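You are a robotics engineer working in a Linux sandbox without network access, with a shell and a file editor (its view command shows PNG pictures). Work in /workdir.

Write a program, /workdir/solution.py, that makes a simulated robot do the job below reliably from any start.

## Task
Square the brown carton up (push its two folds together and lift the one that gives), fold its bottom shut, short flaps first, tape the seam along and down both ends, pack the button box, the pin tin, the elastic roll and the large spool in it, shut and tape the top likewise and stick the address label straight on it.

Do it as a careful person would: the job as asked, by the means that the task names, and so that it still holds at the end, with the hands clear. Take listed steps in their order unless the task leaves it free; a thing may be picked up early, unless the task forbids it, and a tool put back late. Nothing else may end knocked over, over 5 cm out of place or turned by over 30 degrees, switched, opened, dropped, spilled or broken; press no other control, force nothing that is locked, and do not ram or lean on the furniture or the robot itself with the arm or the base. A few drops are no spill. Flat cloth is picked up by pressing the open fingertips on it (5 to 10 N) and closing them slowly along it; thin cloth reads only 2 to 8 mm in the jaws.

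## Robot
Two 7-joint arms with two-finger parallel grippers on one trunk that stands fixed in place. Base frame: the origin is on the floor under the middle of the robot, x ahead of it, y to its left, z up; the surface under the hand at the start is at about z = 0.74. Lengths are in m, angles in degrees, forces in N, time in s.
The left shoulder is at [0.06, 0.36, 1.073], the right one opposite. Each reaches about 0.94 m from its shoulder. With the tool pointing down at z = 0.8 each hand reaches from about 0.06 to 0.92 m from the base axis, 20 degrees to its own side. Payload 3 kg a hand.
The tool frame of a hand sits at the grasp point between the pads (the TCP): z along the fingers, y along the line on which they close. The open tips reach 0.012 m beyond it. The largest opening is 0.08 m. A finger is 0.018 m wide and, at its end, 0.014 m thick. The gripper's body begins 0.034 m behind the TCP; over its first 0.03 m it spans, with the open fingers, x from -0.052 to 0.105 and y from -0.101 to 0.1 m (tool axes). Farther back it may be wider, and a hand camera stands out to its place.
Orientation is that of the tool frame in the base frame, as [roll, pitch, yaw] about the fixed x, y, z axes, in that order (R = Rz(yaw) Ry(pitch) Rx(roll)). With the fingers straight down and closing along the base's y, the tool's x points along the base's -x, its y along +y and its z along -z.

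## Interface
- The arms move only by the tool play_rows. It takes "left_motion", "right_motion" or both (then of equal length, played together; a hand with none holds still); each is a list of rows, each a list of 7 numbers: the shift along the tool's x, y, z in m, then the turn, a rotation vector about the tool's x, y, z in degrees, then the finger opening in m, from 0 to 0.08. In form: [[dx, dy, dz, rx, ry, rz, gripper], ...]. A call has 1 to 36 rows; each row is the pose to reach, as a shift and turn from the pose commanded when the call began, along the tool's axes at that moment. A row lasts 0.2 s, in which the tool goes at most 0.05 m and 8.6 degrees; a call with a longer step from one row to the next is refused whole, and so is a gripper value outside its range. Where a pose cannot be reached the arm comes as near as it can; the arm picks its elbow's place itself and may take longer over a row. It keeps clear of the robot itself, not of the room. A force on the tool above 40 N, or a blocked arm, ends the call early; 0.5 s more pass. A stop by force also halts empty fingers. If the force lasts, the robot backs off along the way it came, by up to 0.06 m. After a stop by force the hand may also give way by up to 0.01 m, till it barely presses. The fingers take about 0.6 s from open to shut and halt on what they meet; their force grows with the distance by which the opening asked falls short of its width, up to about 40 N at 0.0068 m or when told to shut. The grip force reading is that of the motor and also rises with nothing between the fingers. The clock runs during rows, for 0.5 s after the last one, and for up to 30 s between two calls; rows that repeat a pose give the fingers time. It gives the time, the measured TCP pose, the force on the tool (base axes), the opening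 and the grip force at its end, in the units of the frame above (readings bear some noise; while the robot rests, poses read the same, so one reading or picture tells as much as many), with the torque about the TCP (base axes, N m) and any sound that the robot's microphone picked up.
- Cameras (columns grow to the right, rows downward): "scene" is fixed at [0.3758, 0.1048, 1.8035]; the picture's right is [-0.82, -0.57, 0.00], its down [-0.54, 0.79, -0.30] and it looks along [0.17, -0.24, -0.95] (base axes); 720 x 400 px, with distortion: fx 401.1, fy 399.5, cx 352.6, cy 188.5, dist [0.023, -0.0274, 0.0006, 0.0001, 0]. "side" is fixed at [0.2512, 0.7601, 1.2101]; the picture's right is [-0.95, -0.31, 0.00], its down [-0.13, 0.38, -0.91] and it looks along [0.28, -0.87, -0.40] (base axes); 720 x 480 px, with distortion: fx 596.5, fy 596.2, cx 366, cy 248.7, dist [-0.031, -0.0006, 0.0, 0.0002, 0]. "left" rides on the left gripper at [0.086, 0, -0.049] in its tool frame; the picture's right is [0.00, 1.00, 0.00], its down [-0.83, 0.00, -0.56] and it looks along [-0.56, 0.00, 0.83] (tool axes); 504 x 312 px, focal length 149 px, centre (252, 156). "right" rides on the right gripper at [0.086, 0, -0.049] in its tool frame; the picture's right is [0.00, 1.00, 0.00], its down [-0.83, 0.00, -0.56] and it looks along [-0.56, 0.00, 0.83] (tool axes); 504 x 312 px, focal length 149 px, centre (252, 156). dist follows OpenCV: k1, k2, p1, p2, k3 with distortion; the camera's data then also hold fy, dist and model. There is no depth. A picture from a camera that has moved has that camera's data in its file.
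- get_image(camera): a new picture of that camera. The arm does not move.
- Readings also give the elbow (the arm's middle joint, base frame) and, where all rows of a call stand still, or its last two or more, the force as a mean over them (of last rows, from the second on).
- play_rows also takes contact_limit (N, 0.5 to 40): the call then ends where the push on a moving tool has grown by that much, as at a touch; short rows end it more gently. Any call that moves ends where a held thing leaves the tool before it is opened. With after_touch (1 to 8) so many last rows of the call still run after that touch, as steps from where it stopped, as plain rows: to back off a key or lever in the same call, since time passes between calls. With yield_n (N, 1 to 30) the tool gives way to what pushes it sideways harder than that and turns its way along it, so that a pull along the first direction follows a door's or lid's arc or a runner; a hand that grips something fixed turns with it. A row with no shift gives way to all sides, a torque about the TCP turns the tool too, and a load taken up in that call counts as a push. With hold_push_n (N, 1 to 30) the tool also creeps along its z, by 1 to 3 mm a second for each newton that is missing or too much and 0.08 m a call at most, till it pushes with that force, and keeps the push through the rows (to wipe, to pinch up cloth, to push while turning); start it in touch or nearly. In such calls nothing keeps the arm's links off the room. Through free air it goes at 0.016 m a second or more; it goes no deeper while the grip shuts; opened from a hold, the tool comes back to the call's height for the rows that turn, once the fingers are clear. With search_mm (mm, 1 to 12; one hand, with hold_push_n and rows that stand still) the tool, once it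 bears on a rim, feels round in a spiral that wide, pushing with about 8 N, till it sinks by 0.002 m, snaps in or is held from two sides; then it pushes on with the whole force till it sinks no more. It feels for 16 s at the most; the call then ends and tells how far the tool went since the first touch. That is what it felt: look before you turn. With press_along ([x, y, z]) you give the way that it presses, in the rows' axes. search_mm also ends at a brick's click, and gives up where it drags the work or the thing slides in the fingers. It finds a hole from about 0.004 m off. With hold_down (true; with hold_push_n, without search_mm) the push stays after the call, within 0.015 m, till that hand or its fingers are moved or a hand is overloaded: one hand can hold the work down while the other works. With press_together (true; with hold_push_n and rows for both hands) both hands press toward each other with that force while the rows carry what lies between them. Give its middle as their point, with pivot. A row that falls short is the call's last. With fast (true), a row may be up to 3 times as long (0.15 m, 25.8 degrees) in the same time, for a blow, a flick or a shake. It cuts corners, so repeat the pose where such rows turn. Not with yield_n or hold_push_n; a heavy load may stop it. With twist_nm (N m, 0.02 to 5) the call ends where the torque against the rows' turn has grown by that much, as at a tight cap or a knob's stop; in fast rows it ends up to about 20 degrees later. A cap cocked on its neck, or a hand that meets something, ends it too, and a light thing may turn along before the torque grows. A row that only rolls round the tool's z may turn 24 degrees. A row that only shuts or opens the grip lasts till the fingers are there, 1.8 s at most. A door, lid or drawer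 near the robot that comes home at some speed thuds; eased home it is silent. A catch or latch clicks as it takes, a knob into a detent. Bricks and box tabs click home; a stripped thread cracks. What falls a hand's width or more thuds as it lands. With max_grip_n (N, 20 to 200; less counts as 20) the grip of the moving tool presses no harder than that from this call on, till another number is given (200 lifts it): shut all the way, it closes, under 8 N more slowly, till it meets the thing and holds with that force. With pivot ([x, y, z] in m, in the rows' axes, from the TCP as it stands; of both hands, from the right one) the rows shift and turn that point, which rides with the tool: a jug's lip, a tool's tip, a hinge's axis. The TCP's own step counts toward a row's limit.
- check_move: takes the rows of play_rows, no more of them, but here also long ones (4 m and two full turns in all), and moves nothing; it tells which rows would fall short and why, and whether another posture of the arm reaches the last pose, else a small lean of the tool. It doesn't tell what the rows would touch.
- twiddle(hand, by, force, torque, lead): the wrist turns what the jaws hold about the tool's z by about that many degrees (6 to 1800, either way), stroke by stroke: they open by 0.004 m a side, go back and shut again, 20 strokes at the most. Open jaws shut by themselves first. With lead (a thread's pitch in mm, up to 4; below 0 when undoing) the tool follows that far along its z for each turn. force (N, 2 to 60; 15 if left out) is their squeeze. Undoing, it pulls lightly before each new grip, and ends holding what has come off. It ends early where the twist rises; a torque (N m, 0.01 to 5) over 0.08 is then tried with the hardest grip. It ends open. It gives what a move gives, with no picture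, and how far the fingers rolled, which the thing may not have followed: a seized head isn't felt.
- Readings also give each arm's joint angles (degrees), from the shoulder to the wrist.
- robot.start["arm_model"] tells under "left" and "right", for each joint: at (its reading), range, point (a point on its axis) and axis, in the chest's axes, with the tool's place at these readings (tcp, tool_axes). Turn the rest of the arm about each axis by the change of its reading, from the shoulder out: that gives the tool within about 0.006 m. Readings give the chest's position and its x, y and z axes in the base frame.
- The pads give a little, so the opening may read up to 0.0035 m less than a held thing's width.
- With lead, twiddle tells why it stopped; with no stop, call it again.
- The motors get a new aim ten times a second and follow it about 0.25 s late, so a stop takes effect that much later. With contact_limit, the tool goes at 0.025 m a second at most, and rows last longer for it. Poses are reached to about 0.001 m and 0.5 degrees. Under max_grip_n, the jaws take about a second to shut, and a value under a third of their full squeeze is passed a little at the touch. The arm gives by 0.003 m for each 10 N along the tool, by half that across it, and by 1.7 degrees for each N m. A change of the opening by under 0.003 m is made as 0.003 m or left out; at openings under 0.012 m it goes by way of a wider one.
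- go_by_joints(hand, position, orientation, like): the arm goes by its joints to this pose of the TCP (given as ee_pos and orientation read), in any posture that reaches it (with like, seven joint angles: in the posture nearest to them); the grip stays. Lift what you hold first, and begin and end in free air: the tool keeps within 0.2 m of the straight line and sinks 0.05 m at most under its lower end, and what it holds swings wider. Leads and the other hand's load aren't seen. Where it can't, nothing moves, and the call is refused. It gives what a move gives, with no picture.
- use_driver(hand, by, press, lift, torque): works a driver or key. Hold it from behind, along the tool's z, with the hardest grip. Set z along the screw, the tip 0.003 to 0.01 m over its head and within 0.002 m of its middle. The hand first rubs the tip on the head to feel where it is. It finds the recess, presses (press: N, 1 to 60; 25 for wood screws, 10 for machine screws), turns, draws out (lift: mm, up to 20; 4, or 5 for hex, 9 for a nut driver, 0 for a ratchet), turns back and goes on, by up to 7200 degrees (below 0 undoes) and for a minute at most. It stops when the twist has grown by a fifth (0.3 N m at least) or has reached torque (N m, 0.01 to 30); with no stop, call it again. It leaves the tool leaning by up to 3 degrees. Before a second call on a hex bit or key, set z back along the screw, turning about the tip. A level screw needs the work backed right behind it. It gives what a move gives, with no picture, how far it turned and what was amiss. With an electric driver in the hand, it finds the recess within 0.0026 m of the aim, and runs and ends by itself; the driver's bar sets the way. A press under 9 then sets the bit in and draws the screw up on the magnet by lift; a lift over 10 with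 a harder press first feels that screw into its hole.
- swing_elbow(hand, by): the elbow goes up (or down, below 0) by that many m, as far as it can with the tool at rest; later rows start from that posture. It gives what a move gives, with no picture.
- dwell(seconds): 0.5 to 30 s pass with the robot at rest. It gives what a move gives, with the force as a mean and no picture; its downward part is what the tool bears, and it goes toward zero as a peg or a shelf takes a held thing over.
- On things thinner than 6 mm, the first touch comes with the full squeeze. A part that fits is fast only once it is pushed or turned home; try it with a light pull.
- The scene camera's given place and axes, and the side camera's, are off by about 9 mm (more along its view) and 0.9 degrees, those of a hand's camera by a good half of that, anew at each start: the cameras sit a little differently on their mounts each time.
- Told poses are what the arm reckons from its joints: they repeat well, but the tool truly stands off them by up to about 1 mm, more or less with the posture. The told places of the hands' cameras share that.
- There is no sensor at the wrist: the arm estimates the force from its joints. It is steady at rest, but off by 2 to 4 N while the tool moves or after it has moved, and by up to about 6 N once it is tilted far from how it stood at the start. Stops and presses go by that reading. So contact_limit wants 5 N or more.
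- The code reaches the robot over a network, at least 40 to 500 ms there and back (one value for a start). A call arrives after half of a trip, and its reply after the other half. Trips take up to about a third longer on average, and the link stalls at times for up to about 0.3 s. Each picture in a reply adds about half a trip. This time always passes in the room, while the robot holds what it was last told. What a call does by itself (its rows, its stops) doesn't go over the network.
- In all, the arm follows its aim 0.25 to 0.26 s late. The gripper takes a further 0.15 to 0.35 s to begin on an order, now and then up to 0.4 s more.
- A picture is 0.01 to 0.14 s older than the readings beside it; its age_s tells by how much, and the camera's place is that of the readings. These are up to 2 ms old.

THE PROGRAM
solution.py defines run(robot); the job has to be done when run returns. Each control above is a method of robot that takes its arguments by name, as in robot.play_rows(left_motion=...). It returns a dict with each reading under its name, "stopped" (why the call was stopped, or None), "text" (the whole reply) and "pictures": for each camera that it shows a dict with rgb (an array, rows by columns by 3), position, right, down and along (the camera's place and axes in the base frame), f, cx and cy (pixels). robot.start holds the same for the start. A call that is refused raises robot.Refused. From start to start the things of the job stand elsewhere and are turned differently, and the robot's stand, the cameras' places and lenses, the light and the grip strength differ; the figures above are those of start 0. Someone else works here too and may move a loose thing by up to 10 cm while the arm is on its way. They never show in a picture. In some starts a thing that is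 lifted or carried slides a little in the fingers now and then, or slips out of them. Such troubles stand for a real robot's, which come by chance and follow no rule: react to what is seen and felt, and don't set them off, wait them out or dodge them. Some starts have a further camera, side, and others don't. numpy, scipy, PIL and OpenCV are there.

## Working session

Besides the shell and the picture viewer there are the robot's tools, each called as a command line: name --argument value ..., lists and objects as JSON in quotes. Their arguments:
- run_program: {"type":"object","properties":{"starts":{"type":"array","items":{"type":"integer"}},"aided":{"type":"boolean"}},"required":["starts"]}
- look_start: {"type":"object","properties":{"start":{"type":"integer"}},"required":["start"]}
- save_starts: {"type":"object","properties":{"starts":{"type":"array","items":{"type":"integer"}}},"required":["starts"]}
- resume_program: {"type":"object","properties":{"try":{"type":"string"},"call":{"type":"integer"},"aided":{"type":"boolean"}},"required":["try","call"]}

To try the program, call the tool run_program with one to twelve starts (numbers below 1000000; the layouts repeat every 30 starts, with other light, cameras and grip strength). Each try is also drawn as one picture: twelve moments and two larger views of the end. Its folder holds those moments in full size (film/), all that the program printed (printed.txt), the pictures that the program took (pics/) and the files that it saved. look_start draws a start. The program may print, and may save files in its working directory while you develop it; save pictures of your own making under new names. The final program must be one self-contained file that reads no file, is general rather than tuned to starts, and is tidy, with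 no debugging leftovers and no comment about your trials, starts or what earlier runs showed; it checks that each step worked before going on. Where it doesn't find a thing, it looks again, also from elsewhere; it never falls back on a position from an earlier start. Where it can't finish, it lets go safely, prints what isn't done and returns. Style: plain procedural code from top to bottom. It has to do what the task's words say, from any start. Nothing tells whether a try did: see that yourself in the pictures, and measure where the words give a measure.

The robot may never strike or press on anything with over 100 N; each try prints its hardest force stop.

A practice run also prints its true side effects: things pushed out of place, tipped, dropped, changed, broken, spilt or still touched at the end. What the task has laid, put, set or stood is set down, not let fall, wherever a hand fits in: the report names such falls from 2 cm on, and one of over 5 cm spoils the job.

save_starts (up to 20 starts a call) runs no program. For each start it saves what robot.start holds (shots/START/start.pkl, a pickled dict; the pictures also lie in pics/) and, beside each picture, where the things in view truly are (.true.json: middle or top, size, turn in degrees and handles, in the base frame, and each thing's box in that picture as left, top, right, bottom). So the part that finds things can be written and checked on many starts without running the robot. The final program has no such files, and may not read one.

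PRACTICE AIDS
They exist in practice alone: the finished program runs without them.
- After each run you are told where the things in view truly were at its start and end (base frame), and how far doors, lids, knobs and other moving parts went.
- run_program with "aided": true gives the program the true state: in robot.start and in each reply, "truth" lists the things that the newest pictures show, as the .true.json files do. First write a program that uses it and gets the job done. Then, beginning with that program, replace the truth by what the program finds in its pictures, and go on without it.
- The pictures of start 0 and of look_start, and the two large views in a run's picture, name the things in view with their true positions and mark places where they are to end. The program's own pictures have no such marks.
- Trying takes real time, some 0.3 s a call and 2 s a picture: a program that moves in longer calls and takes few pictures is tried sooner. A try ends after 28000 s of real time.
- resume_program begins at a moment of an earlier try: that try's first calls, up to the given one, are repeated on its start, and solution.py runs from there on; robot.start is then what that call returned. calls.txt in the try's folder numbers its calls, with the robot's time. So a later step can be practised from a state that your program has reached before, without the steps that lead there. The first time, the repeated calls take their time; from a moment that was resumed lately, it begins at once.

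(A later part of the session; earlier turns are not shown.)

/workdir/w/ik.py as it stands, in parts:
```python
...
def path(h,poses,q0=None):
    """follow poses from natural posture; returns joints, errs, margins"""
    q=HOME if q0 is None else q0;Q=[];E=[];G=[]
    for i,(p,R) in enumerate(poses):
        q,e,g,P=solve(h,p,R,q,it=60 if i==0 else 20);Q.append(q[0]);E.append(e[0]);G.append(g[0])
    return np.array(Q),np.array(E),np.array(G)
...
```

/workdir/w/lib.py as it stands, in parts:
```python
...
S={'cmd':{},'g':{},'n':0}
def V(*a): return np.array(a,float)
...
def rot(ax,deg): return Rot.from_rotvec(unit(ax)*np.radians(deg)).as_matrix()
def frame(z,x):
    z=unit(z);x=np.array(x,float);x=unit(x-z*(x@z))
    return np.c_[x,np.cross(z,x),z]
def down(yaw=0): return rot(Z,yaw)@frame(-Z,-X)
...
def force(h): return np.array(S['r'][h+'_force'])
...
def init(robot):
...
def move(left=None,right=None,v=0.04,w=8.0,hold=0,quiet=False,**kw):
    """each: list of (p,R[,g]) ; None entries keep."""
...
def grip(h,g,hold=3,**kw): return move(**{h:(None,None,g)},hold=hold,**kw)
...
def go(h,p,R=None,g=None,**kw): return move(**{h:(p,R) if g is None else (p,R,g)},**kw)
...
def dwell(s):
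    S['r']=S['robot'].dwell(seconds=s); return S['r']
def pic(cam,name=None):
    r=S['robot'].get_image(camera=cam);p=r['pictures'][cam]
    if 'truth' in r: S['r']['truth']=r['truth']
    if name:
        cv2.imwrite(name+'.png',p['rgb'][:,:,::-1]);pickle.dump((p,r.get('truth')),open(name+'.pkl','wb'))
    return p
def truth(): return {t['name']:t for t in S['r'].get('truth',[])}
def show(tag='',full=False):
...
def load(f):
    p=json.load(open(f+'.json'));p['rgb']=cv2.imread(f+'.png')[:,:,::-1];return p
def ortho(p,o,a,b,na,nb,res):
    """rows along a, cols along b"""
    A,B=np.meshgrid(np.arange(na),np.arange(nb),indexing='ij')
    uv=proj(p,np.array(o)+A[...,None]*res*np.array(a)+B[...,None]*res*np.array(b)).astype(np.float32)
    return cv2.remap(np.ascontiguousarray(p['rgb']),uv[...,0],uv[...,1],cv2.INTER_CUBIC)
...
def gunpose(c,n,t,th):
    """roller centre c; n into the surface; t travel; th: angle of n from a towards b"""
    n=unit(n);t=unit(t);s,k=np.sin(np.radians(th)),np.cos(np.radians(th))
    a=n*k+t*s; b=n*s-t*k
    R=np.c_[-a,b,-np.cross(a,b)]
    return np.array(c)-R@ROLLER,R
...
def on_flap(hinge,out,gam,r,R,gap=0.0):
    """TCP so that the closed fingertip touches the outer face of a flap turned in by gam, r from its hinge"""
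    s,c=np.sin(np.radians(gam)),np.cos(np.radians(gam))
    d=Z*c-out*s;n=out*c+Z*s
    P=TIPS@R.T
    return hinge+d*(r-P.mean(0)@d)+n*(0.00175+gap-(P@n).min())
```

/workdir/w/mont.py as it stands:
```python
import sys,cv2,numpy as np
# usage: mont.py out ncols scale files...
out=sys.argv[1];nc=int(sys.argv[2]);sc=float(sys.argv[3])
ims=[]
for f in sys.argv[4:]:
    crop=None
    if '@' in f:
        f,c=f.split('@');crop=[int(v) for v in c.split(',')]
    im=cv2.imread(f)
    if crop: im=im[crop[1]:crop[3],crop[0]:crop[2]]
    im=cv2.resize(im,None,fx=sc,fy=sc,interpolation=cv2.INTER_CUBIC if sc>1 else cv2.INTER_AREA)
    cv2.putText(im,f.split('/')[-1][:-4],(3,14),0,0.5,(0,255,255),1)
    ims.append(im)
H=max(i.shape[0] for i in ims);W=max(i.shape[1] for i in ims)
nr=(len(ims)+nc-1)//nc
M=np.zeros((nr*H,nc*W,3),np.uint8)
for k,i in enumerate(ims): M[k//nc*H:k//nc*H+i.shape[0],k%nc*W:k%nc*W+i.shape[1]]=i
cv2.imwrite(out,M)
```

resume_program --try "028_start0" --call 70 --aided true

```text
start 0: the program ran to its end; ended at 128 s after 10 calls; force stops 0; side effects: none; picture: runs/035_start0/film.png
truly, at the start (base frame, m): brown carton middle [0.58, -0.15, 0.742], turned -90.0 degrees; button box middle [0.453, 0.183, 0.76], turned -11.0 degrees; brown carton inside top [0.535, -0.15, 0.813], turned -90.0 degrees; pin tin middle [0.554, 0.158, 0.758], turned -19.0 degrees; elastic roll middle [0.474, 0.268, 0.76], turned -14.0 degrees; large spool middle [0.575, 0.244, 0.776], turned -14.0 degrees; address label middle [0.719, 0.07, 0.815], turned -90.0 degrees; notions board middle [0.514, 0.213, 0.744], turned -14.0 degrees; grey cardigan middle [0.745, 0.309, 0.768], its own corners (two of the hem, then the upper outer ends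) [[0.753, 0.383, 0.743], [0.815, 0.23, 0.743], [0.744, 0.255, 0.745], [0.688, 0.311, 0.742]], the middle of its top edge [0.802, 0.337, 0.742], 16% lying open; brown carton back top flap middle [0.666, -0.29, 0.751], turned to 0.0 degrees (shut 90.0, open 0.0); brown carton back wall middle [0.58, -0.29, 0.751], turned to 178.0 degrees (shut 90.0, open 0.0); brown carton back bottom flap middle [0.494, -0.29, 0.751], turned to 0.0 degrees (shut 90.0, open 0.0); label feeder middle [0.745, 0.07, 0.777], turned -90.0 degrees; brown carton front top flap middle [0.666, -0.15, 0.742], turned to 0.0 degrees (shut 90.0, open 0.0); brown carton left top flap middle [0.662, -0.12, 0.748], turned to 0.0 degrees (shut 90.0, open 0.0); brown carton left wall middle [0.58, -0.12, 0.748], turned to 2.0 degrees (shut 90.0, open 0.0)
truly, at the end (base frame, m): brown carton middle [0.518, -0.158, 0.861], turned -91.0 degrees; button box middle [0.453, 0.183, 0.76], turned -11.0 degrees; brown carton inside top [0.589, -0.16, 0.906], turned -91.0 degrees; pin tin middle [0.554, 0.158, 0.758], turned -19.0 degrees; elastic roll middle [0.474, 0.268, 0.76], turned -14.0 degrees; large spool middle [0.575, 0.244, 0.776], turned -14.0 degrees; address label middle [0.719, 0.071, 0.815], turned -90.0 degrees; brown carton left bottom flap middle [0.592, -0.064, 0.944], turned to 0.7 degrees (shut 90.0, open 0.0); brown carton right bottom flap middle [0.586, -0.268, 0.944], turned to -0.0 degrees (shut 90.0, open 0.0); brown carton left wall middle [0.592, -0.064, 0.861], turned to 85.2 degrees (shut 90.0, open 0.0); brown carton right wall middle [0.586, -0.268, 0.861], turned to 85.2 degrees (shut 90.0, open 0.0); brown carton front bottom flap middle [0.518, -0.158, 0.948], turned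 to 1.1 degrees (shut 90.0, open 0.0); brown carton back bottom flap middle [0.66, -0.173, 0.948], turned to 0.0 degrees (shut 90.0, open 0.0); brown carton back wall middle [0.66, -0.173, 0.861], turned to 94.8 degrees (shut 90.0, open 0.0); brown carton left top flap middle [0.592, -0.066, 0.779], turned to 2.5 degrees (shut 90.0, open 0.0); brown carton right top flap middle [0.586, -0.268, 0.779], turned to -0.0 degrees (shut 90.0, open 0.0)
truly, parts that move: brown carton back top flap turns from 90 (shut) to 0 (open) degrees: 0 at the start, 0 to 0 on the way, 0 at the end; brown carton back wall turns from 90 (shut) to 0 (open) degrees: 178 at the start, 94.8 to 178 on the way, 94.8 at the end; brown carton back bottom flap turns from 90 (shut) to 0 (open) degrees: 0 at the start, 0 to 0 on the way, 0 at the end; brown carton front top flap turns from 90 (shut) to 0 (open) degrees: 0 at the start, 0 to 0 on the way, 0 at the end; brown carton left top flap turns from 90 (shut) to 0 (open) degrees: 0 at the start, 0 to 2.5 on the way, 2.5 at the end; brown carton left wall turns from 90 (shut) to 0 (open) degrees: 2 at the start, 2 to 85.2 on the way, 85.2 at the end; brown carton right bottom flap turns from 90 (shut) to 0 (open) degrees: -0 at the start, -0 to -0 on the way, -0 at the end; brown carton left bottom flap turns from 90 (shut) to 0 (open) degrees: 0.7 at the start, 0.7 to 0.7 on the way, 0.7 at the end
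can: row 1 (row 1: joint 7 at its end (1 is at the shou
TRUTH  C [0.518, -0.158, 0.861] yaw -91.0 tilt 90 Bb=0 Bf=1 Bl=1 Br=-0 Tl=2 Tr=-0 Wb=95 Wl=85 Wr=85
t=125.0 L p=[0.5838 0.0198 1.0336] err=102.3mm/123.7 F=[-0.2  0.   2.6] w=0.0 j=[-15  18  36 122  90  61 119]
t=125.0 R p=[ 0.5878 -0.3471  1.0416] err=105.0mm/116.0 F=[1.6 2.  3.5] w=0.0 j=[ 45  37 -76 120  89 119 119]
   !! left hand out of reach, approached as far as the arm can: row 1 (row 1: joint 7 at its end (1 is at the shoulder); short by 0.003 m and 5.0 degrees) | right hand out of reach, approached as far as the arm can: row 1 (row 1: joint 7 at its end (1 is at the shou
TRUTH  C [0.518, -0.158, 0.861] yaw -91.0 tilt 90 Bb=0 Bf=1 Bl=1 Br=-0 Tl=2 Tr=-0 Wb=95 Wl=85 Wr=85
t=125.8 L p=[0.5828 0.0197 1.0317] err=91.0mm/122.6 F=[-0.3  0.9  3.5] w=0.0 j=[-19  19  40 122  90  59 119]
t=125.8 R p=[ 0.5878 -0.3471  1.0416] err=96.3mm/116.0 F=[0.3 1.6 3.2] w=0.0 j=[ 45  37 -76 120  89 119 119]
   !! left hand out of reach, approached as far as the arm can: row 1 (row 1: joint 7 at its end (1 is at the shoulder); short by 0.003 m and 5.0 degrees) | right hand out of reach, approached as far as the arm can: row 1 (row 1: joint 7 at its end (1 is at the shou
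TRUTH  C [0.518, -0.158, 0.861] yaw -91.0 tilt 90 Bb=0 Bf=1 Bl=1 Br=-0 Tl=2 Tr=-0 Wb=95 Wl=85 Wr=85
t=126.7 L p=[0.5829 0.0197 1.0308] err=81.9mm/121.5 F=[-1.7  0.5  3.8] w=0.0 j=[-24  20  46 123  90  56 119]
t=126.7 R p=[ 0.5877 -0.347   1.0416] err=89.2mm/116.0 F=[1.  2.3 4.4] w=0.0 j=[ 45  37 -76 120  89 119 119]
   !! left hand out of reach, approached as far as the arm can: row 1 (row 1: joint 7 at its end (1 is at the shoulder); short by 0.003 m and 6.0 degrees) | right hand out of reach, approached as far as the arm can: row 1 (row 1: joint 7 at its end (1 is at the shou
TRUTH  C [0.518, -0.158, 0.861] yaw -91.0 tilt 90 Bb=0 Bf=1 Bl=1 Br=-0 Tl=2 Tr=-0 Wb=95 Wl=85 Wr=85
t=127.7 L p=[0.5822 0.0179 1.0301] err=121.4mm/120.7 F=[-1.4  0.6  3.5] w=0.0 j=[-25  20  48 123  90  54 119]
t=127.7 R p=[ 0.5878 -0.3471  1.0416] err=126.1mm/116.0 F=[1.2 1.1 2.8] w=0.0 j=[ 45  37 -76 120  89 119 119]
   !! left hand out of reach, approached as far as the arm can: row 1 (row 1: joint 7 at its end (1 is at the shoulder); short by 0.006 m and 7.0 degrees) | right hand out of reach, approached as far as the arm can: row 1 (row 1: joint 7 at its end (1 is at the shou
TRUTH  C [0.518, -0.158, 0.861] yaw -91.0 tilt 90 Bb=0 Bf=1 Bl=1 Br=-0 Tl=2 Tr=-0 Wb=95 Wl=85 Wr=85
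```

resume_program --try "028_start0" --call 71 --aided true

```text
start 0: the program ran to its end; ended at 136 s after 10 calls; force stops 0; side effects: none; picture: runs/036_start0/film.png
truly, at the start (base frame, m): brown carton middle [0.58, -0.15, 0.742], turned -90.0 degrees; button box middle [0.453, 0.183, 0.76], turned -11.0 degrees; brown carton inside top [0.535, -0.15, 0.813], turned -90.0 degrees; pin tin middle [0.554, 0.158, 0.758], turned -19.0 degrees; elastic roll middle [0.474, 0.268, 0.76], turned -14.0 degrees; large spool middle [0.575, 0.244, 0.776], turned -14.0 degrees; address label middle [0.719, 0.07, 0.815], turned -90.0 degrees; notions board middle [0.514, 0.213, 0.744], turned -14.0 degrees; grey cardigan middle [0.745, 0.309, 0.768], its own corners (two of the hem, then the upper outer ends) [[0.753, 0.383, 0.743], [0.815, 0.23, 0.743], [0.744, 0.255, 0.745], [0.688, 0.311, 0.742]], the middle of its top edge [0.802, 0.337, 0.742], 16% lying open; brown carton back top flap middle [0.666, -0.29, 0.751], turned to 0.0 degrees (shut 90.0, open 0.0); brown carton back wall middle [0.58, -0.29, 0.751], turned to 178.0 degrees (shut 90.0, open 0.0); brown carton back bottom flap middle [0.494, -0.29, 0.751], turned to 0.0 degrees (shut 90.0, open 0.0); label feeder middle [0.745, 0.07, 0.777], turned -90.0 degrees; brown carton front top flap middle [0.666, -0.15, 0.742], turned to 0.0 degrees (shut 90.0, open 0.0); brown carton left top flap middle [0.662, -0.12, 0.748], turned to 0.0 degrees (shut 90.0, open 0.0); brown carton left wall middle [0.58, -0.12, 0.748], turned to 2.0 degrees (shut 90.0, open 0.0)
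truly, at the end (base frame, m): brown carton middle [0.517, -0.167, 0.861], turned -91.0 degrees; button box middle [0.453, 0.183, 0.76], turned -11.0 degrees; brown carton inside top [0.589, -0.168, 0.906], turned -91.0 degrees; pin tin middle [0.554, 0.158, 0.758], turned -19.0 degrees; elastic roll middle [0.474, 0.268, 0.76], turned -14.0 degrees; large spool middle [0.575, 0.244, 0.776], turned -14.0 degrees; address label middle [0.719, 0.071, 0.815], turned -90.0 degrees; brown carton left bottom flap middle [0.591, -0.051, 0.94], turned to -26.2 degrees (shut 90.0, open 0.0); brown carton right bottom flap middle [0.587, -0.285, 0.941], turned to -24.9 degrees (shut 90.0, open 0.0); brown carton right wall middle [0.588, -0.27, 0.861], turned to 89.2 degrees (shut 90.0, open 0.0); brown carton left wall middle [0.591, -0.067, 0.861], turned to 89.2 degrees (shut 90.0, open 0.0); brown carton back bottom flap middle [0.661, -0.171, 0.948], turned to 0.0 degrees (shut 90.0, open 0.0); brown carton front bottom flap middle [0.518, -0.167, 0.948], turned to 1.1 degrees (shut 90.0, open 0.0); brown carton back wall middle [0.661, -0.171, 0.861], turned to 90.8 degrees (shut 90.0, open 0.0); brown carton right top flap middle [0.588, -0.27, 0.779], turned to -0.0 degrees (shut 90.0, open 0.0); brown carton left top flap middle [0.591, -0.068, 0.779], turned to 2.5 degrees (shut 90.0, open 0.0)
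truly, parts that move: brown carton back top flap turns from 90 (shut) to 0 (open) degrees: 0 at the start, 0 to 0 on the way, 0 at the end; brown carton back wall turns from 90 (shut) to 0 (open) degrees: 178 at the start, 90.8 to 178 on the way, 90.8 at the end; brown carton back bottom flap turns from 90 (shut) to 0 (open) degrees: 0 at the start, 0 to 0 on the way, 0 at the end; brown carton front top flap turns from 90 (shut) to 0 (open) degrees: 0 at the start, 0 to 0 on the way, 0 at the end; brown carton left top flap turns from 90 (shut) to 0 (open) degrees: 0 at the start, 0 to 2.5 on the way, 2.5 at the end; brown carton left wall turns from 90 (shut) to 0 (open) degrees: 2 at the start, 2 to 89.2 on the way, 89.2 at the end; brown carton right bottom flap turns from 90 (shut) to 0 (open) degrees: -0 at the start, -52.8 to -0 on the way, -24.9 at the end; brown carton left bottom flap turns from 90 (shut) to 0 (open) degrees: 0.7 at the start, -55.1 to 0.7 on the way, -26.2 at the end
-0.3  3.3] w=0.0 j=[ -2   6 -14 120  48  78 -37]
t=125.7 L p=[ 0.5901 -0.0788  1.0391] err=2.7mm/1.3 F=[-0.1  0.6  1.6] w=0.0 j=[ 29  27  13  87  -5  66 -48]
t=125.7 R p=[ 0.5878 -0.2517  1.0384] err=1.4mm/0.2 F=[-1.4 -0.4  0.3] w=0.0 j=[ 12   0  -1 123   0  56 -78]
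t=126.7 L p=[ 0.5883 -0.0811  0.9615] err=1.7mm/1.4 F=[-1.1  0.3  2.6] w=0.0 j=[ 29  31  12  92  -6  57 -47]
t=126.7 R p=[ 0.5885 -0.252   0.9603] err=1.2mm/0.3 F=[-0.2  0.   0.8] w=0.0 j=[ 12   7  -1 128   0  45 -78]
TRUTH  C [0.518, -0.158, 0.861] yaw -91.0 tilt 90 Bb=0 Bf=1 Bl=1 Br=-0 Tl=2 Tr=-0 Wb=95 Wl=85 Wr=85
t=128.1 L p=[ 0.5886 -0.0712  0.9613] err=1.4mm/1.4 F=[-0.6 -2.9  1.9] w=0.0 j=[ 28  30  12  94  -6  56 -48]
t=128.1 R p=[ 0.5883 -0.2613  0.9606] err=1.0mm/0.3 F=[ 1.1  2.7 -0.8] w=0.0 j=[ 12   6  -1 128   0  45 -79]
TRUTH  C [0.517, -0.163, 0.861] yaw -91.0 tilt 90 Bb=0 Bf=1 Bl=-5 Br=-5 Tl=2 Tr=-0 Wb=92 Wl=88 Wr=88
t=129.6 L p=[ 0.5882 -0.0628  0.9616] err=2.5mm/1.6 F=[-1.2 -6.3  3.3] w=0.0 j=[ 28  29  12  96  -6  56 -49]
t=129.6 R p=[ 0.5883 -0.2696  0.9607] err=1.7mm/0.3 F=[-0.6  5.9  2.1] w=0.0 j=[ 11   6  -1 128   0  45 -80]
TRUTH  C [0.517, -0.163, 0.861] yaw -91.0 tilt 90 Bb=0 Bf=1 Bl=-16 Br=-16 Tl=2 Tr=-0 Wb=92 Wl=88 Wr=88
t=131.0 L p=[ 0.5885 -0.0524  0.9621] err=2.6mm/1.5 F=[-0.2 -4.1  3.6] w=0.0 j=[ 27  28  12  97  -5  55 -49]
t=131.0 R p=[ 0.5883 -0.2801  0.9612] err=1.7mm/0.2 F=[1.2 4.3 2.8] w=0.0 j=[ 10   6  -2 129   0  45 -82]
TRUTH  C [0.517, -0.163, 0.861] yaw -91.0 tilt 90 Bb=0 Bf=1 Bl=-28 Br=-29 Tl=2 Tr=-0 Wb=92 Wl=88 Wr=88
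t=132.6 L p=[ 0.5887 -0.0367  0.9617] err=1.9mm/1.5 F=[-0.5 -3.3  4. ] w=0.0 j=[ 26  26  12 100  -5  54 -51]
t=132.6 R p=[ 0.5881 -0.2957  0.9608] err=1.2mm/0.3 F=[-0.6  2.6  2.5] w=0.0 j=[  9   6  -2 129   0  45 -83]
TRUTH  C [0.517, -0.163, 0.861] yaw -91.0 tilt 90 Bb=0 Bf=1 Bl=-43 Br=-43 Tl=2 Tr=-0 Wb=92 Wl=88 Wr=88
t=134.2 L p=[ 0.5887 -0.0215  0.9603] err=0.7mm/1.5 F=[ 0.4 -4.9  2.4] w=0.0 j=[ 25  25  12 102  -5  53 -52]
t=134.2 R p=[ 0.5879 -0.3111  0.9599] err=1.1mm/0.3 F=[0.5 4.2 1.2] w=0.0 j=[  8   5  -3 130   0  45 -85]
TRUTH  C [0.517, -0.167, 0.861] yaw -91.0 tilt 90 Bb=0 Bf=1 Bl=-55 Br=-53 Tl=2 Tr=-0 Wb=91 Wl=89 Wr=89
t=136.3 L p=[ 0.5884 -0.0814  0.9612] err=1.4mm/1.3 F=[1.  0.2 1.4] w=0.0 j=[ 29  31  13  92  -6  57 -47]
t=136.3 R p=[ 0.5876 -0.2519  0.9608] err=1.8mm/0.3 F=[ 0.3 -0.5  0.4] w=0.0 j=[ 12   7   0 128   0  45 -78]
TRUTH  C [0.517, -0.167, 0.861] yaw -91.0 tilt 90 Bb=0 Bf=1 Bl=-26 Br=-25 Tl=2 Tr=-0 Wb=91 Wl=89 Wr=89
```

```bash
cd /workdir; tail -3 runs/034_start0/calls.txt; cat > solution.py <<'E'
import sys;sys.path.insert(0,'/workdir/w')
from lib import *
def run(robot):
    init(robot)
    c=V(0.594,-0.168,0.912)
    go('left',V(0.594,-0.128,0.972),down(-90),0.022,quiet=True)
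    for x in (0.688,0.500):
        go('left',V(x,-0.128,0.972),quiet=True)
        go('left',V(x,-0.128,0.91),v=0.01,hold=2);show()
        go('left',V(x,-0.128,0.894),v=0.005,hold=2);show()
        dwell(4)
        go('left',V(x,-0.128,0.972),v=0.02,hold=2,quiet=True);show()
    T=truth();c=(V(*T['brown carton front bottom flap']['pivot'])+V(*T['brown carton back bottom flap']['pivot']))/2
    hf=c+0.072*Y;hb=c-0.072*Y
    RL=rot(X,-55)@down(-90);RR=rot(X,55)@down(90)
    def pose(g,r=0.055,gap=0): return dict(left=(on_flap(hf,Y,g,r,RL,gap),RL,0.0),right=(on_flap(hb,-Y,g,r,RR,gap),RR,0.0))
    def sweep(a,b):
        P=[pose(g) for g in np.linspace(a,b,int(abs(b-a)/8)+2)[1:]]
        r=move(left=[p['left'] for p in P],right=[p['right'] for p in P],hold=2);show(b)
        return r['stopped'] or abs(force('left')[1])>14
    move(left=[(c+V(0,0.04,0.11),None),(c+V(0,0.13,0.11),RL,0.0),pose(0,gap=0.02)['left']],right=[(V(0.59,-0.34,1.03),down(45),0.0),(V(0.59,-0.3,1.0),RR),pose(0,gap=0.02)['right']],quiet=True)
    move(**pose(0,gap=0.003),quiet=True)
    for a,b in((0,15),(15,30),(30,60),(60,85),(85,98)):
        if sweep(a,b): return
    pic('side','s3')
    dwell(5)
    sweep(98,30)
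    pic('side','s4')
E
```

```text
104 249.1 s dwell
105 250.9 s play_rows
106 261.5 s dwell
```

resume_program --try "034_start0" --call 102 --aided true

```text
start 0: the program ran to its end; ended at 249 s after 14 calls; force stops 1, the hardest at 43 N; side effects: np carton back bottom is still touched; np carton front bottom is still touched; picture: runs/037_start0/film.png
truly, at the start (base frame, m): brown carton middle [0.58, -0.15, 0.742], turned -90.0 degrees; button box middle [0.453, 0.183, 0.76], turned -11.0 degrees; brown carton inside top [0.535, -0.15, 0.813], turned -90.0 degrees; pin tin middle [0.554, 0.158, 0.758], turned -19.0 degrees; elastic roll middle [0.474, 0.268, 0.76], turned -14.0 degrees; large spool middle [0.575, 0.244, 0.776], turned -14.0 degrees; address label middle [0.719, 0.07, 0.815], turned -90.0 degrees; notions board middle [0.514, 0.213, 0.744], turned -14.0 degrees; grey cardigan middle [0.745, 0.309, 0.768], its own corners (two of the hem, then the upper outer ends) [[0.753, 0.383, 0.743], [0.815, 0.23, 0.743], [0.744, 0.255, 0.745], [0.688, 0.311, 0.742]], the middle of its top edge [0.802, 0.337, 0.742], 16% lying open; brown carton back top flap middle [0.666, -0.29, 0.751], turned to 0.0 degrees (shut 90.0, open 0.0); brown carton back wall middle [0.58, -0.29, 0.751], turned to 178.0 degrees (shut 90.0, open 0.0); brown carton back bottom flap middle [0.494, -0.29, 0.751], turned to 0.0 degrees (shut 90.0, open 0.0); label feeder middle [0.745, 0.07, 0.777], turned -90.0 degrees; brown carton front top flap middle [0.666, -0.15, 0.742], turned to 0.0 degrees (shut 90.0, open 0.0); brown carton left top flap middle [0.662, -0.12, 0.748], turned to 0.0 degrees (shut 90.0, open 0.0); brown carton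 left wall middle [0.58, -0.12, 0.748], turned to 2.0 degrees (shut 90.0, open 0.0)
truly, at the end (base frame, m): brown carton middle [0.59, -0.099, 0.861], turned 180.0 degrees; button box middle [0.453, 0.183, 0.76], turned -11.0 degrees; brown carton inside top [0.59, -0.17, 0.906], turned 180.0 degrees; pin tin middle [0.554, 0.158, 0.758], turned -19.0 degrees; elastic roll middle [0.474, 0.268, 0.76], turned -14.0 degrees; large spool middle [0.575, 0.244, 0.776], turned -14.0 degrees; address label middle [0.719, 0.071, 0.815], turned -90.0 degrees; brown carton front bottom flap middle [0.59, -0.104, 0.947], turned to 8.9 degrees (shut 90.0, open 0.0); brown carton back bottom flap middle [0.59, -0.237, 0.947], turned to 8.4 degrees (shut 90.0, open 0.0); brown carton back wall middle [0.59, -0.242, 0.861], turned to 90.0 degrees (shut 90.0, open 0.0); brown carton left bottom flap middle [0.659, -0.171, 0.921], turned to 69.8 degrees (shut 90.0, open 0.0); brown carton right bottom flap middle [0.523, -0.17, 0.919], turned to 73.0 degrees (shut 90.0, open 0.0); brown carton left wall middle [0.692, -0.171, 0.861], turned to 90.0 degrees (shut 90.0, open 0.0); brown carton right wall middle [0.488, -0.17, 0.861], turned to 90.0 degrees (shut 90.0, open 0.0); brown carton front top flap middle [0.59, -0.098, 0.775], turned to -1.0 degrees (shut 90.0, open 0.0); brown carton back top flap middle [0.59, -0.241, 0.775], turned to 1.7 degrees (shut 90.0, open 0.0)
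truly, parts that move: brown carton back top flap turns from 90 (shut) to 0 (open) degrees: 0 at the start, 0 to 2.5 on the way, 1.7 at the end; brown carton back wall turns from 90 (shut) to 0 (open) degrees: 178 at the start, 90 to 178 on the way, 90 at the end; brown carton back bottom flap turns from 90 (shut) to 0 (open) degrees: 0 at the start, -0.1 to 8.4 on the way, 8.4 at the end; brown carton front top flap turns from 90 (shut) to 0 (open) degrees: 0 at the start, -1.5 to 1.1 on the way, -1 at the end; brown carton left top flap turns from 90 (shut) to 0 (open) degrees: 0 at the start, 0 to 2.5 on the way, 2.4 at the end; brown carton left wall turns from 90 (shut) to 0 (open) degrees: 2 at the start, 2 to 90 on the way, 90 at the end; brown carton right bottom flap turns from 90 (shut) to 0 (open) degrees: 59.2 at the start, 59.2 to 126.2 on the way, 73 at the end; brown carton left bottom flap turns from 90 (shut) to 0 (open) degrees: 57.3 at the start, 57.3 to 118 on the way, 69.8 at the end
restored state of t= 205.7 now 216.3
t=221.3 L p=[ 0.6897 -0.1285  0.9196] err=9.8mm/0.6 F=[-0.6  1.7 15.7] w=0.0224 j=[ 31  62  16  46 -15  74 -48]
TRUTH  C [0.6, -0.096, 0.863] yaw 179.0 tilt 90 Bb=-0 Bf=1 Bl=97 Br=73 Tb=1 Tf=-0 Tl=2 Wb=93 Wl=87
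t=223.2 L p=[ 0.6928 -0.1302  0.9189] err=25.5mm/2.0 F=[ 0.9  1.1 35.2] w=0.0224 j=[ 31  61  16  46 -15  72 -47]
TRUTH  C [0.602, -0.098, 0.865] yaw 179.0 tilt 90 Bb=-0 Bf=1 Bl=100 Br=73 Tb=2 Tf=-2 Tl=2 Wb=93 Wl=87
TRUTH  C [0.597, -0.096, 0.861] yaw 179.0 tilt 90 Bb=-0 Bf=1 Bl=69 Br=73 Tf=0 Tl=2 Wb=93 Wl=87 Wr=87
t=234.2 L p=[ 0.5022 -0.1294  0.9199] err=10.2mm/0.5 F=[ 0.5  1.5 20.7] w=0.0221 j=[ 30  30  21 101 -13  50 -34]
TRUTH  C [0.597, -0.097, 0.862] yaw 179.0 tilt 90 Bb=-0 Bf=1 Bl=69 Br=96 Tb=2 Tf=-1 Tr=-0 Wb=93 Wr=87
t=235.7 L p=[ 0.5033 -0.1318  0.9202] err=26.7mm/1.0 F=[1.3 0.  6.7] w=0.0224 j=[ 30  30  21 101 -13  50 -34]
   !! stopped in row 5 (left hand): the force on the tool passed its limit at 43 N (the readings are from after the stop); the commanded pose is now the measured one
TRUTH  C [0.597, -0.099, 0.861] yaw 180.0 tilt 90 Bb=-0 Bf=1 Bl=69 Br=95 Tb=2 Tf=-1 Tr=-0 Wb=93 Wr=87
TRUTH  C [0.597, -0.098, 0.861] yaw 180.0 tilt 90 Bb=-0 Bf=1 Bl=69 Br=73 Tf=-1 Tr=-0 Wb=93 Wl=87 Wr=87
t=249.0 L p=[ 0.5955 -0.0916  0.9737] err=6.5mm/0.2 F=[-0.1 14.2  3.4] w=0.0 j=[ -10   37   52  110   51   24 -106]
t=249.0 R p=[ 0.5937 -0.25    0.9751] err=8.0mm/0.4 F=[ -0.5 -12.6   5.6] w=0.0 j=[  12   12  -16  125   65   69 -133]
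TRUTH 15 C [0.59, -0.099, 0.861] yaw 180.0 tilt 90 Bb=8 Bf=9 Bl=70 Br=73 Tb=2 Tf=-1 Wb=90 Wl=90 Wr=90
```

```bash
cd /workdir; python - <<'E'
s=open('solution.py').read()
a=s.index("    go('left',V(0.594");b=s.index("    T=truth()")
s=s[:a]+'''    go('left',V(0.594,-0.128,0.972),down(-90),0.042,quiet=True)
    for xw,s in ((0.698,1),(0.4935,-1)):
        x=xw+s*(0.010-0.021)
        go('left',V(x,-0.128,0.972),g=0.042,quiet=True)
        go('left',V(x,-0.128,0.91),v=0.01,hold=2,quiet=True)
        go('left',V(x,-0.128,0.894),v=0.005,hold=2);show()
        for g in (0.03,0.022):
            go('left',V(xw+s*(0.002-g/2),-0.128,0.894),g=g,hold=3);show()
        dwell(4)
        go('left',V(x,-0.128,0.894),g=0.042,hold=2,quiet=True)
        go('left',V(x,-0.128,0.972),v=0.02,hold=2,quiet=True);show()
'''+s[b:]
open('solution.py','w').write(s)
E
```

```text
(no output)
```

resume_program --try "034_start0" --call 102 --aided true

```text
start 0: the program ran to its end; ended at 272 s after 28 calls; force stops 0; side effects: none; picture: runs/038_start0/film.png
truly, at the start (base frame, m): brown carton middle [0.58, -0.15, 0.742], turned -90.0 degrees; button box middle [0.453, 0.183, 0.76], turned -11.0 degrees; brown carton inside top [0.535, -0.15, 0.813], turned -90.0 degrees; pin tin middle [0.554, 0.158, 0.758], turned -19.0 degrees; elastic roll middle [0.474, 0.268, 0.76], turned -14.0 degrees; large spool middle [0.575, 0.244, 0.776], turned -14.0 degrees; address label middle [0.719, 0.07, 0.815], turned -90.0 degrees; notions board middle [0.514, 0.213, 0.744], turned -14.0 degrees; grey cardigan middle [0.745, 0.309, 0.768], its own corners (two of the hem, then the upper outer ends) [[0.753, 0.383, 0.743], [0.815, 0.23, 0.743], [0.744, 0.255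, 0.745], [0.688, 0.311, 0.742]], the middle of its top edge [0.802, 0.337, 0.742], 16% lying open; brown carton back top flap middle [0.666, -0.29, 0.751], turned to 0.0 degrees (shut 90.0, open 0.0); brown carton back wall middle [0.58, -0.29, 0.751], turned to 178.0 degrees (shut 90.0, open 0.0); brown carton back bottom flap middle [0.494, -0.29, 0.751], turned to 0.0 degrees (shut 90.0, open 0.0); label feeder middle [0.745, 0.07, 0.777], turned -90.0 degrees; brown carton front top flap middle [0.666, -0.15, 0.742], turned to 0.0 degrees (shut 90.0, open 0.0); brown carton left top flap middle [0.662, -0.12, 0.748], turned to 0.0 degrees (shut 90.0, open 0.0); brown carton left wall middle [0.58, -0.12, 0.748], turned to 2.0 degrees (shut 90.0, open 0.0)
truly, at the end (base frame, m): brown carton middle [0.587, -0.092, 0.861], turned -178.0 degrees; button box middle [0.453, 0.183, 0.76], turned -11.0 degrees; brown carton inside top [0.589, -0.164, 0.906], turned -178.0 degrees; pin tin middle [0.554, 0.158, 0.758], turned -19.0 degrees; elastic roll middle [0.474, 0.268, 0.76], turned -14.0 degrees; large spool middle [0.575, 0.244, 0.776], turned -14.0 degrees; address label middle [0.719, 0.071, 0.815], turned -90.0 degrees; brown carton front bottom flap middle [0.588, -0.121, 0.934], turned to 52.2 degrees (shut 90.0, open 0.0); brown carton back bottom flap middle [0.59, -0.208, 0.934], turned to 52.2 degrees (shut 90.0, open 0.0); brown carton left bottom flap middle [0.655, -0.162, 0.91], turned to 87.2 degrees (shut 90.0, open 0.0); brown carton right bottom flap middle [0.523, -0.166, 0.91], turned to 87.2 degrees (shut 90.0, open 0.0); brown carton back wall middle [0.59, -0.236, 0.861], turned to 90.5 degrees (shut 90.0, open 0.0); brown carton left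 wall middle [0.691, -0.162, 0.861], turned to 89.5 degrees (shut 90.0, open 0.0); brown carton right wall middle [0.487, -0.167, 0.861], turned to 89.5 degrees (shut 90.0, open 0.0); brown carton front top flap middle [0.587, -0.093, 0.775], turned to 0.6 degrees (shut 90.0, open 0.0); brown carton back top flap middle [0.59, -0.236, 0.775], turned to 0.5 degrees (shut 90.0, open 0.0)
truly, parts that move: brown carton back top flap turns from 90 (shut) to 0 (open) degrees: 0 at the start, 0 to 1.3 on the way, 0.5 at the end; brown carton back wall turns from 90 (shut) to 0 (open) degrees: 178 at the start, 90.2 to 178 on the way, 90.5 at the end; brown carton back bottom flap turns from 90 (shut) to 0 (open) degrees: 0 at the start, -0.1 to 90.4 on the way, 52.2 at the end; brown carton front top flap turns from 90 (shut) to 0 (open) degrees: 0 at the start, -0.3 to 0.6 on the way, 0.6 at the end; brown carton left top flap turns from 90 (shut) to 0 (open) degrees: 0 at the start, 0 to 2.4 on the way, 2.4 at the end; brown carton left wall turns from 90 (shut) to 0 (open) degrees: 2 at the start, 2 to 89.8 on the way, 89.5 at the end; brown carton front bottom flap turns from 90 (shut) to 0 (open) degrees: 0.9 at the start, 0.8 to 90.4 on the way, 52.2 at the end; brown carton right bottom flap turns from 90 (shut) to 0 (open) degrees: 73 at the start, 72.8 to 145.2 on the way, 87.2 at the end
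 101 -14  48 -34]
TRUTH  C [0.595, -0.095, 0.861] yaw -178.0 tilt 90 Bb=-0 Bf=1 Bl=86 Br=134 Tb=1 Tf=-0 Tr=-0 Wb=93 Wl=87 Wr=87
t=242.6 L p=[ 0.5026 -0.1281  0.895 ] err=1.0mm/0.1 F=[ 0.7 -0.5  1.9] w=0.0211 j=[ 30  33  20 102 -14  48 -34]
TRUTH  C [0.595, -0.095, 0.861] yaw -177.0 tilt 90 Bb=-0 Bf=1 Bl=86 Br=145 Tb=1 Tf=0 Tr=-0 Wb=93 Wl=87 Wr=87
TRUTH  C [0.587, -0.093, 0.861] yaw -176.0 tilt 90 Bb=-0 Bf=1 Bl=86 Br=87 Tb=1 Tf=0 Tr=-0 Wb=93 Wl=87 Wr=87
t=256.5 L p=[ 0.5901 -0.0914  0.9742] err=2.0mm/0.2 F=[-0.3  6.6  3.3] w=0.0 j=[  -9   35   50  110   55   25 -108]
t=256.5 R p=[ 0.5882 -0.2397  0.9746] err=2.9mm/0.3 F=[ 1.9 -2.9  3. ] w=0.0 j=[  13   12  -16  126   66   68 -134]
TRUTH 15 C [0.587, -0.093, 0.861] yaw -178.0 tilt 90 Bb=13 Bf=14 Bl=86 Br=87 Tb=1 Tf=0 Tr=-0 Wb=90 Wl=90 Wr=90
t=257.9 L p=[ 0.5901 -0.1062  0.9688] err=2.7mm/0.2 F=[-2.5  7.6  3.9] w=0.0 j=[  -6   37   50  109   54   23 -107]
t=257.9 R p=[ 0.5883 -0.2247  0.9695] err=3.7mm/0.3 F=[-0.3 -5.4  3.9] w=0.0 j=[  14   12  -14  126   67   67 -133]
TRUTH 30 C [0.587, -0.093, 0.861] yaw -178.0 tilt 90 Bb=27 Bf=28 Bl=86 Br=87 Tb=1 Tf=0 Tr=-0 Wb=91 Wl=89 Wr=89
t=259.8 L p=[ 0.5906 -0.1254  0.953 ] err=3.6mm/0.3 F=[0.5 7.6 6.2] w=0.0 j=[  -3   40   48  106   53   21 -107]
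t=259.8 R p=[ 0.5883 -0.205   0.9536] err=3.9mm/0.4 F=[ 0.9 -4.3  4.7] w=0.0 j=[  15   14  -13  126   70   65 -134]
TRUTH 60 C [0.587, -0.093, 0.861] yaw -178.0 tilt 90 Bb=55 Bf=57 Bl=88 Br=87 Tb=1 Tf=0 Tr=-0 Wb=90 Wl=90 Wr=90
t=261.6 L p=[ 0.5888 -0.1375  0.9343] err=2.0mm/0.0 F=[-0.7  2.3  7.6] w=0.0 j=[  -1   43   48  104   52   19 -108]
t=261.6 R p=[ 0.5883 -0.1938  0.9355] err=3.4mm/0.3 F=[0.7 0.1 8. ] w=0.0 j=[  15   16  -12  126   72   64 -136]
TRUTH 85 C [0.587, -0.093, 0.861] yaw -178.0 tilt 90 Bb=81 Bf=83 Bl=89 Br=89 Tb=0 Tf=1 Tr=-0 Wb=90 Wl=90 Wr=90
t=263.0 L p=[ 0.5888 -0.1401  0.9277] err=6.9mm/0.3 F=[-1.6  0.5 15.6] w=0.0 j=[  -1   45   48  104   52   19 -109]
t=263.0 R p=[ 0.5886 -0.1912  0.9275] err=6.6mm/0.7 F=[ 1.   0.5 13.4] w=0.0 j=[  15   17  -12  126   73   63 -138]
TRUTH 98 C [0.587, -0.093, 0.861] yaw -178.0 tilt 90 Bb=90 Bf=90 Bl=90 Br=90 Tb=0 Tf=1 Tr=-0 Wb=90 Wl=90 Wr=90
t=271.7 L p=[ 0.5892 -0.1086  0.9681] err=0.4mm/0.2 F=[-1.3 -0.7  2.8] w=0.0 j=[  -7   37   50  109   53   23 -106]
t=271.7 R p=[ 0.5884 -0.2221  0.9683] err=1.0mm/0.3 F=[0.5 2.7 1.7] w=0.0 j=[  13   12  -14  126   67   67 -133]
TRUTH 30 C [0.587, -0.092, 0.861] yaw -178.0 tilt 90 Bb=52 Bf=52 Bl=87 Br=87 Tb=0 Tf=1 Wb=90 Wl=90 Wr=90
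```

```bash
cd /workdir; tail -2 runs/038_start0/calls.txt; cat >> w/lib.py <<'E'
def aim(az,el):
    """tool pointing to azimuth az, el below the horizon, camera up"""
    return rot(Z,az)@rot(Y,el)@frame(X,Z)
def lowest(R,g):
    P=np.array([[sx*0.009,sy*(g/2+0.014),0.012] for sx in(1,-1) for sy in(1,-1)])@R.T
    return P[P[:,2]<P[:,2].min()+1e-4].mean(0)
E
cat > solution.py <<'E'
import sys;sys.path.insert(0,'/workdir/w')
from lib import *
def run(robot):
    init(robot);S['showgun']=True
    c=V(0.589,-0.164,0.914);u=rot(Z,2)@X
    RH=aim(-50,40);g=0.04
    p=c-0.07*u-lowest(RH,g)
    move(left=[(V(0.58,-0.05,1.02),None),(p+0.08*Z,RH,g)],right=[(V(0.59,-0.3,1.02),None),(V(0.55,-0.45,1.0),down(45)),(V(0.55,-0.5,0.95),down(12),0.05)])
    go('left',p+0.045*Z,quiet=True)
    go('left',p-0.005*Z,v=0.008,hold=2);pic('right');show()
    T=truth()['red tape gun'];a=rot(Z,T['yaw'])@X
    h=V(*T['handles'][0])+0.04*a;h[2]=0.769
    go('right',h+0.1*Z,down(T['yaw']),0.05,quiet=True)
    go('right',h,v=0.03,quiet=True)
    grip('right',0.0)
    go('right',h+0.03*Z,v=0.01,quiet=True);go('right',h+0.3*Z,v=0.03);pic('right');show()
    p,R=gunpose(c+0.08*u+0.06*Z,-Z,-u,-10)
    q=robot.check_move(right_motion=[[float(x) for x in list(S['cmd']['right'][1].T@(p-0.2*Y-S['cmd']['right'][0]))+list(np.degrees(Rot.from_matrix(S['cmd']['right'][1].T@R).as_rotvec()))+[0]]]);print(q['text'][:300])
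    go('right',p-0.2*Y,R,v=0.03,w=5);pic('side');show()
    go('right',p,R,v=0.03);pic('side','s1');show()
E
```

```text
129 271.7 s play_rows
130 271.8 s get_image
```

resume_program --try "038_start0" --call 130 --aided true

```text
start 0: the program crashed; ended at 282 s after 4 calls; force stops 0; side effects: np carton back bottom is still touched; np carton front bottom is still touched; picture: runs/039_start0/film.png
truly, at the start (base frame, m): brown carton middle [0.58, -0.15, 0.742], turned -90.0 degrees; button box middle [0.453, 0.183, 0.76], turned -11.0 degrees; brown carton inside top [0.535, -0.15, 0.813], turned -90.0 degrees; pin tin middle [0.554, 0.158, 0.758], turned -19.0 degrees; elastic roll middle [0.474, 0.268, 0.76], turned -14.0 degrees; large spool middle [0.575, 0.244, 0.776], turned -14.0 degrees; address label middle [0.719, 0.07, 0.815], turned -90.0 degrees; notions board middle [0.514, 0.213, 0.744], turned -14.0 degrees; grey cardigan middle [0.745, 0.309, 0.768], its own corners (two of the hem, then the upper outer ends) [[0.753, 0.383, 0.743], [0.815, 0.23, 0.743], [0.744, 0.255, 0.745], [0.688, 0.311, 0.742]], the middle of its top edge [0.802, 0.337, 0.742], 16% lying open; brown carton back top flap middle [0.666, -0.29, 0.751], turned to 0.0 degrees (shut 90.0, open 0.0); brown carton back wall middle [0.58, -0.29, 0.751], turned to 178.0 degrees (shut 90.0, open 0.0); brown carton back bottom flap middle [0.494, -0.29, 0.751], turned to 0.0 degrees (shut 90.0, open 0.0); label feeder middle [0.745, 0.07, 0.777], turned -90.0 degrees; brown carton front top flap middle [0.666, -0.15, 0.742], turned to 0.0 degrees (shut 90.0, open 0.0); brown carton left top flap middle [0.662, -0.12, 0.748], turned to 0.0 degrees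 (shut 90.0, open 0.0); brown carton left wall middle [0.58, -0.12, 0.748], turned to 2.0 degrees (shut 90.0, open 0.0)
truly, at the end (base frame, m): brown carton middle [0.584, -0.099, 0.861], turned -176.0 degrees; button box middle [0.453, 0.183, 0.76], turned -11.0 degrees; brown carton inside top [0.589, -0.171, 0.906], turned -176.0 degrees; pin tin middle [0.554, 0.158, 0.758], turned -19.0 degrees; elastic roll middle [0.474, 0.268, 0.76], turned -14.0 degrees; large spool middle [0.575, 0.244, 0.776], turned -14.0 degrees; address label middle [0.719, 0.071, 0.815], turned -90.0 degrees; brown carton right bottom flap middle [0.523, -0.176, 0.908], turned to 89.7 degrees (shut 90.0, open 0.0); brown carton right wall middle [0.487, -0.178, 0.861], turned to 89.6 degrees (shut 90.0, open 0.0); brown carton front bottom flap middle [0.587, -0.135, 0.912], turned to 89.9 degrees (shut 90.0, open 0.0); brown carton back bottom flap middle [0.591, -0.207, 0.912], turned to 89.9 degrees (shut 90.0, open 0.0); brown carton back wall middle [0.593, -0.243, 0.861], turned to 90.4 degrees (shut 90.0, open 0.0); brown carton left bottom flap middle [0.655, -0.167, 0.908], turned to 89.7 degrees (shut 90.0, open 0.0); brown carton right top flap middle [0.487, -0.178, 0.779], turned to -0.0 degrees (shut 90.0, open 0.0); brown carton front top flap middle [0.584, -0.1, 0.775], turned to 0.5 degrees (shut 90.0, open 0.0); brown carton left wall middle [0.69, -0.165, 0.861], turned to 89.6 degrees (shut 90.0, open 0.0)
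truly, parts that move: brown carton back top flap turns from 90 (shut) to 0 (open) degrees: 0 at the start, 0 to 3 on the way, 3 at the end; brown carton back wall turns from 90 (shut) to 0 (open) degrees: 178 at the start, 90.2 to 178 on the way, 90.4 at the end; brown carton back bottom flap turns from 90 (shut) to 0 (open) degrees: 0 at the start, -0.1 to 90.4 on the way, 89.9 at the end; brown carton front top flap turns from 90 (shut) to 0 (open) degrees: 0 at the start, -0.3 to 0.6 on the way, 0.5 at the end; brown carton left top flap turns from 90 (shut) to 0 (open) degrees: 0 at the start, 0 to 2.4 on the way, 2.4 at the end; brown carton left wall turns from 90 (shut) to 0 (open) degrees: 2 at the start, 2 to 89.8 on the way, 89.6 at the end; brown carton front bottom flap turns from 90 (shut) to 0 (open) degrees: 0.9 at the start, 0.8 to 90.4 on the way, 89.9 at the end; brown carton right bottom flap turns from 90 (shut) to 0 (open) degrees: 73 at the start, 72.8 to 145.2 on the way, 89.7 at the end
restored state of t= 271.7 now 271.8
t=278.1 L p=[ 0.517  -0.1637  1.0089] err=0.4mm/0.2 F=[-1.1  0.1  1.6] w=0.0401 j=[  51   21   -6  122  -22  -14 -160]
t=278.1 R p=[ 0.55   -0.5003  0.9493] err=0.8mm/0.2 F=[0.6 1.1 0.6] w=0.0496 j=[  2   4 -18 134   2  43 -29]
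t=281.3 L p=[ 0.5164 -0.1649  0.9282] err=4.7mm/0.2 F=[-1.   0.8 10.3] w=0.0401 j=[  54   32   -9  122  -14  -24 -166]
TRUTH  C [0.584, -0.099, 0.861] yaw -176.0 tilt 90 Bb=90 Bf=90 Bl=90 Br=90 Tb=3 Tf=0 Tr=-0 Wb=90 Wl=90 Wr=90
Traceback (most recent call last):
  File "solution.py", line 11, in run
    T=truth()['red tape gun'];a=rot(Z,T['yaw'])@X
      ~~~~~~~^^^^^^^^^^^^^^^^
KeyError: 'red tape gun'
```

```bash
cd /workdir; ls runs/039_start0/pics; tail -3 runs/039_start0/calls.txt; python w/mont.py w/a.png 2 1.2 runs/039_start0/pics/*right.png start0/pics/000_right.png; grep -l "tape gun" shots/0/pics/*.true.json
```

```text
177_side.json
177_side.png
182_right.json
182_right.png
132 278.9 s play_rows
133 281.3 s play_rows
134 281.4 s get_image
```

View /workdir/w/a.png

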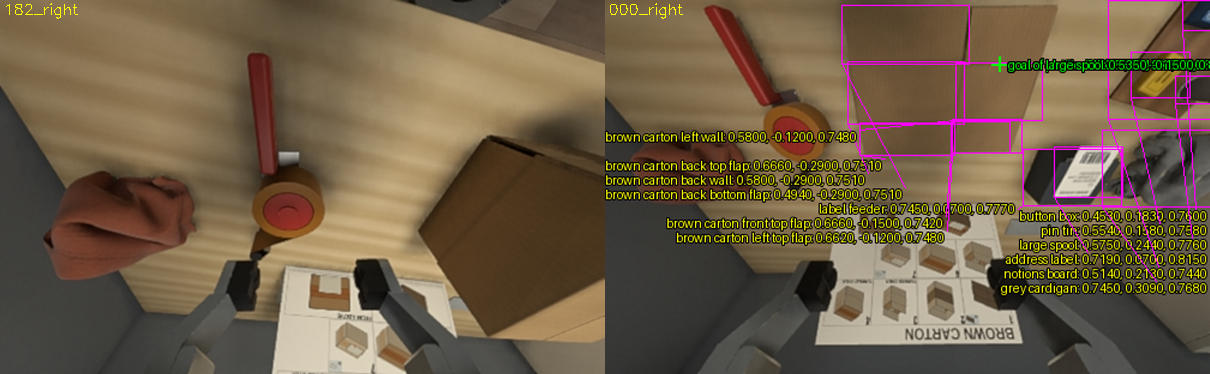

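```bash
cd /workdir; cat > /tmp/g.py <<'E'
import sys;sys.path.insert(0,'/workdir/w')
from lib import *
p=load('runs/039_start0/pics/182_right')
print({k:v for k,v in p.items() if k!='rgb'})
o=V(0.35,-0.68,0.798)
im=ortho(p,o,X,Y,450,350,0.001)
im2=ortho(p,V(0.35,-0.68,0.787),X,Y,450,350,0.001)
M=np.hstack([im,im2])[:,:,::-1].copy()
M=cv2.resize(M,None,fx=2,fy=2)
for k in range(0,900,100): cv2.line(M,(0,k),(1400,k),(255,255,255),1)
for k in range(0,1400,100): cv2.line(M,(k,0),(k,900),(255,255,255),1)
cv2.imwrite('w/a.png',M)
E
python /tmp/g.py
```

```text
{'position': [0.4651, -0.5188, 0.999], 'right': [-0.209, 0.9779, 0.0007], 'down': [0.8083, 0.1724, 0.5629], 'along': [0.5503, 0.1182, -0.8266], 'f': 149.0, 'cx': 252.0, 'cy': 156.0, 'age_s': 0.035}
```

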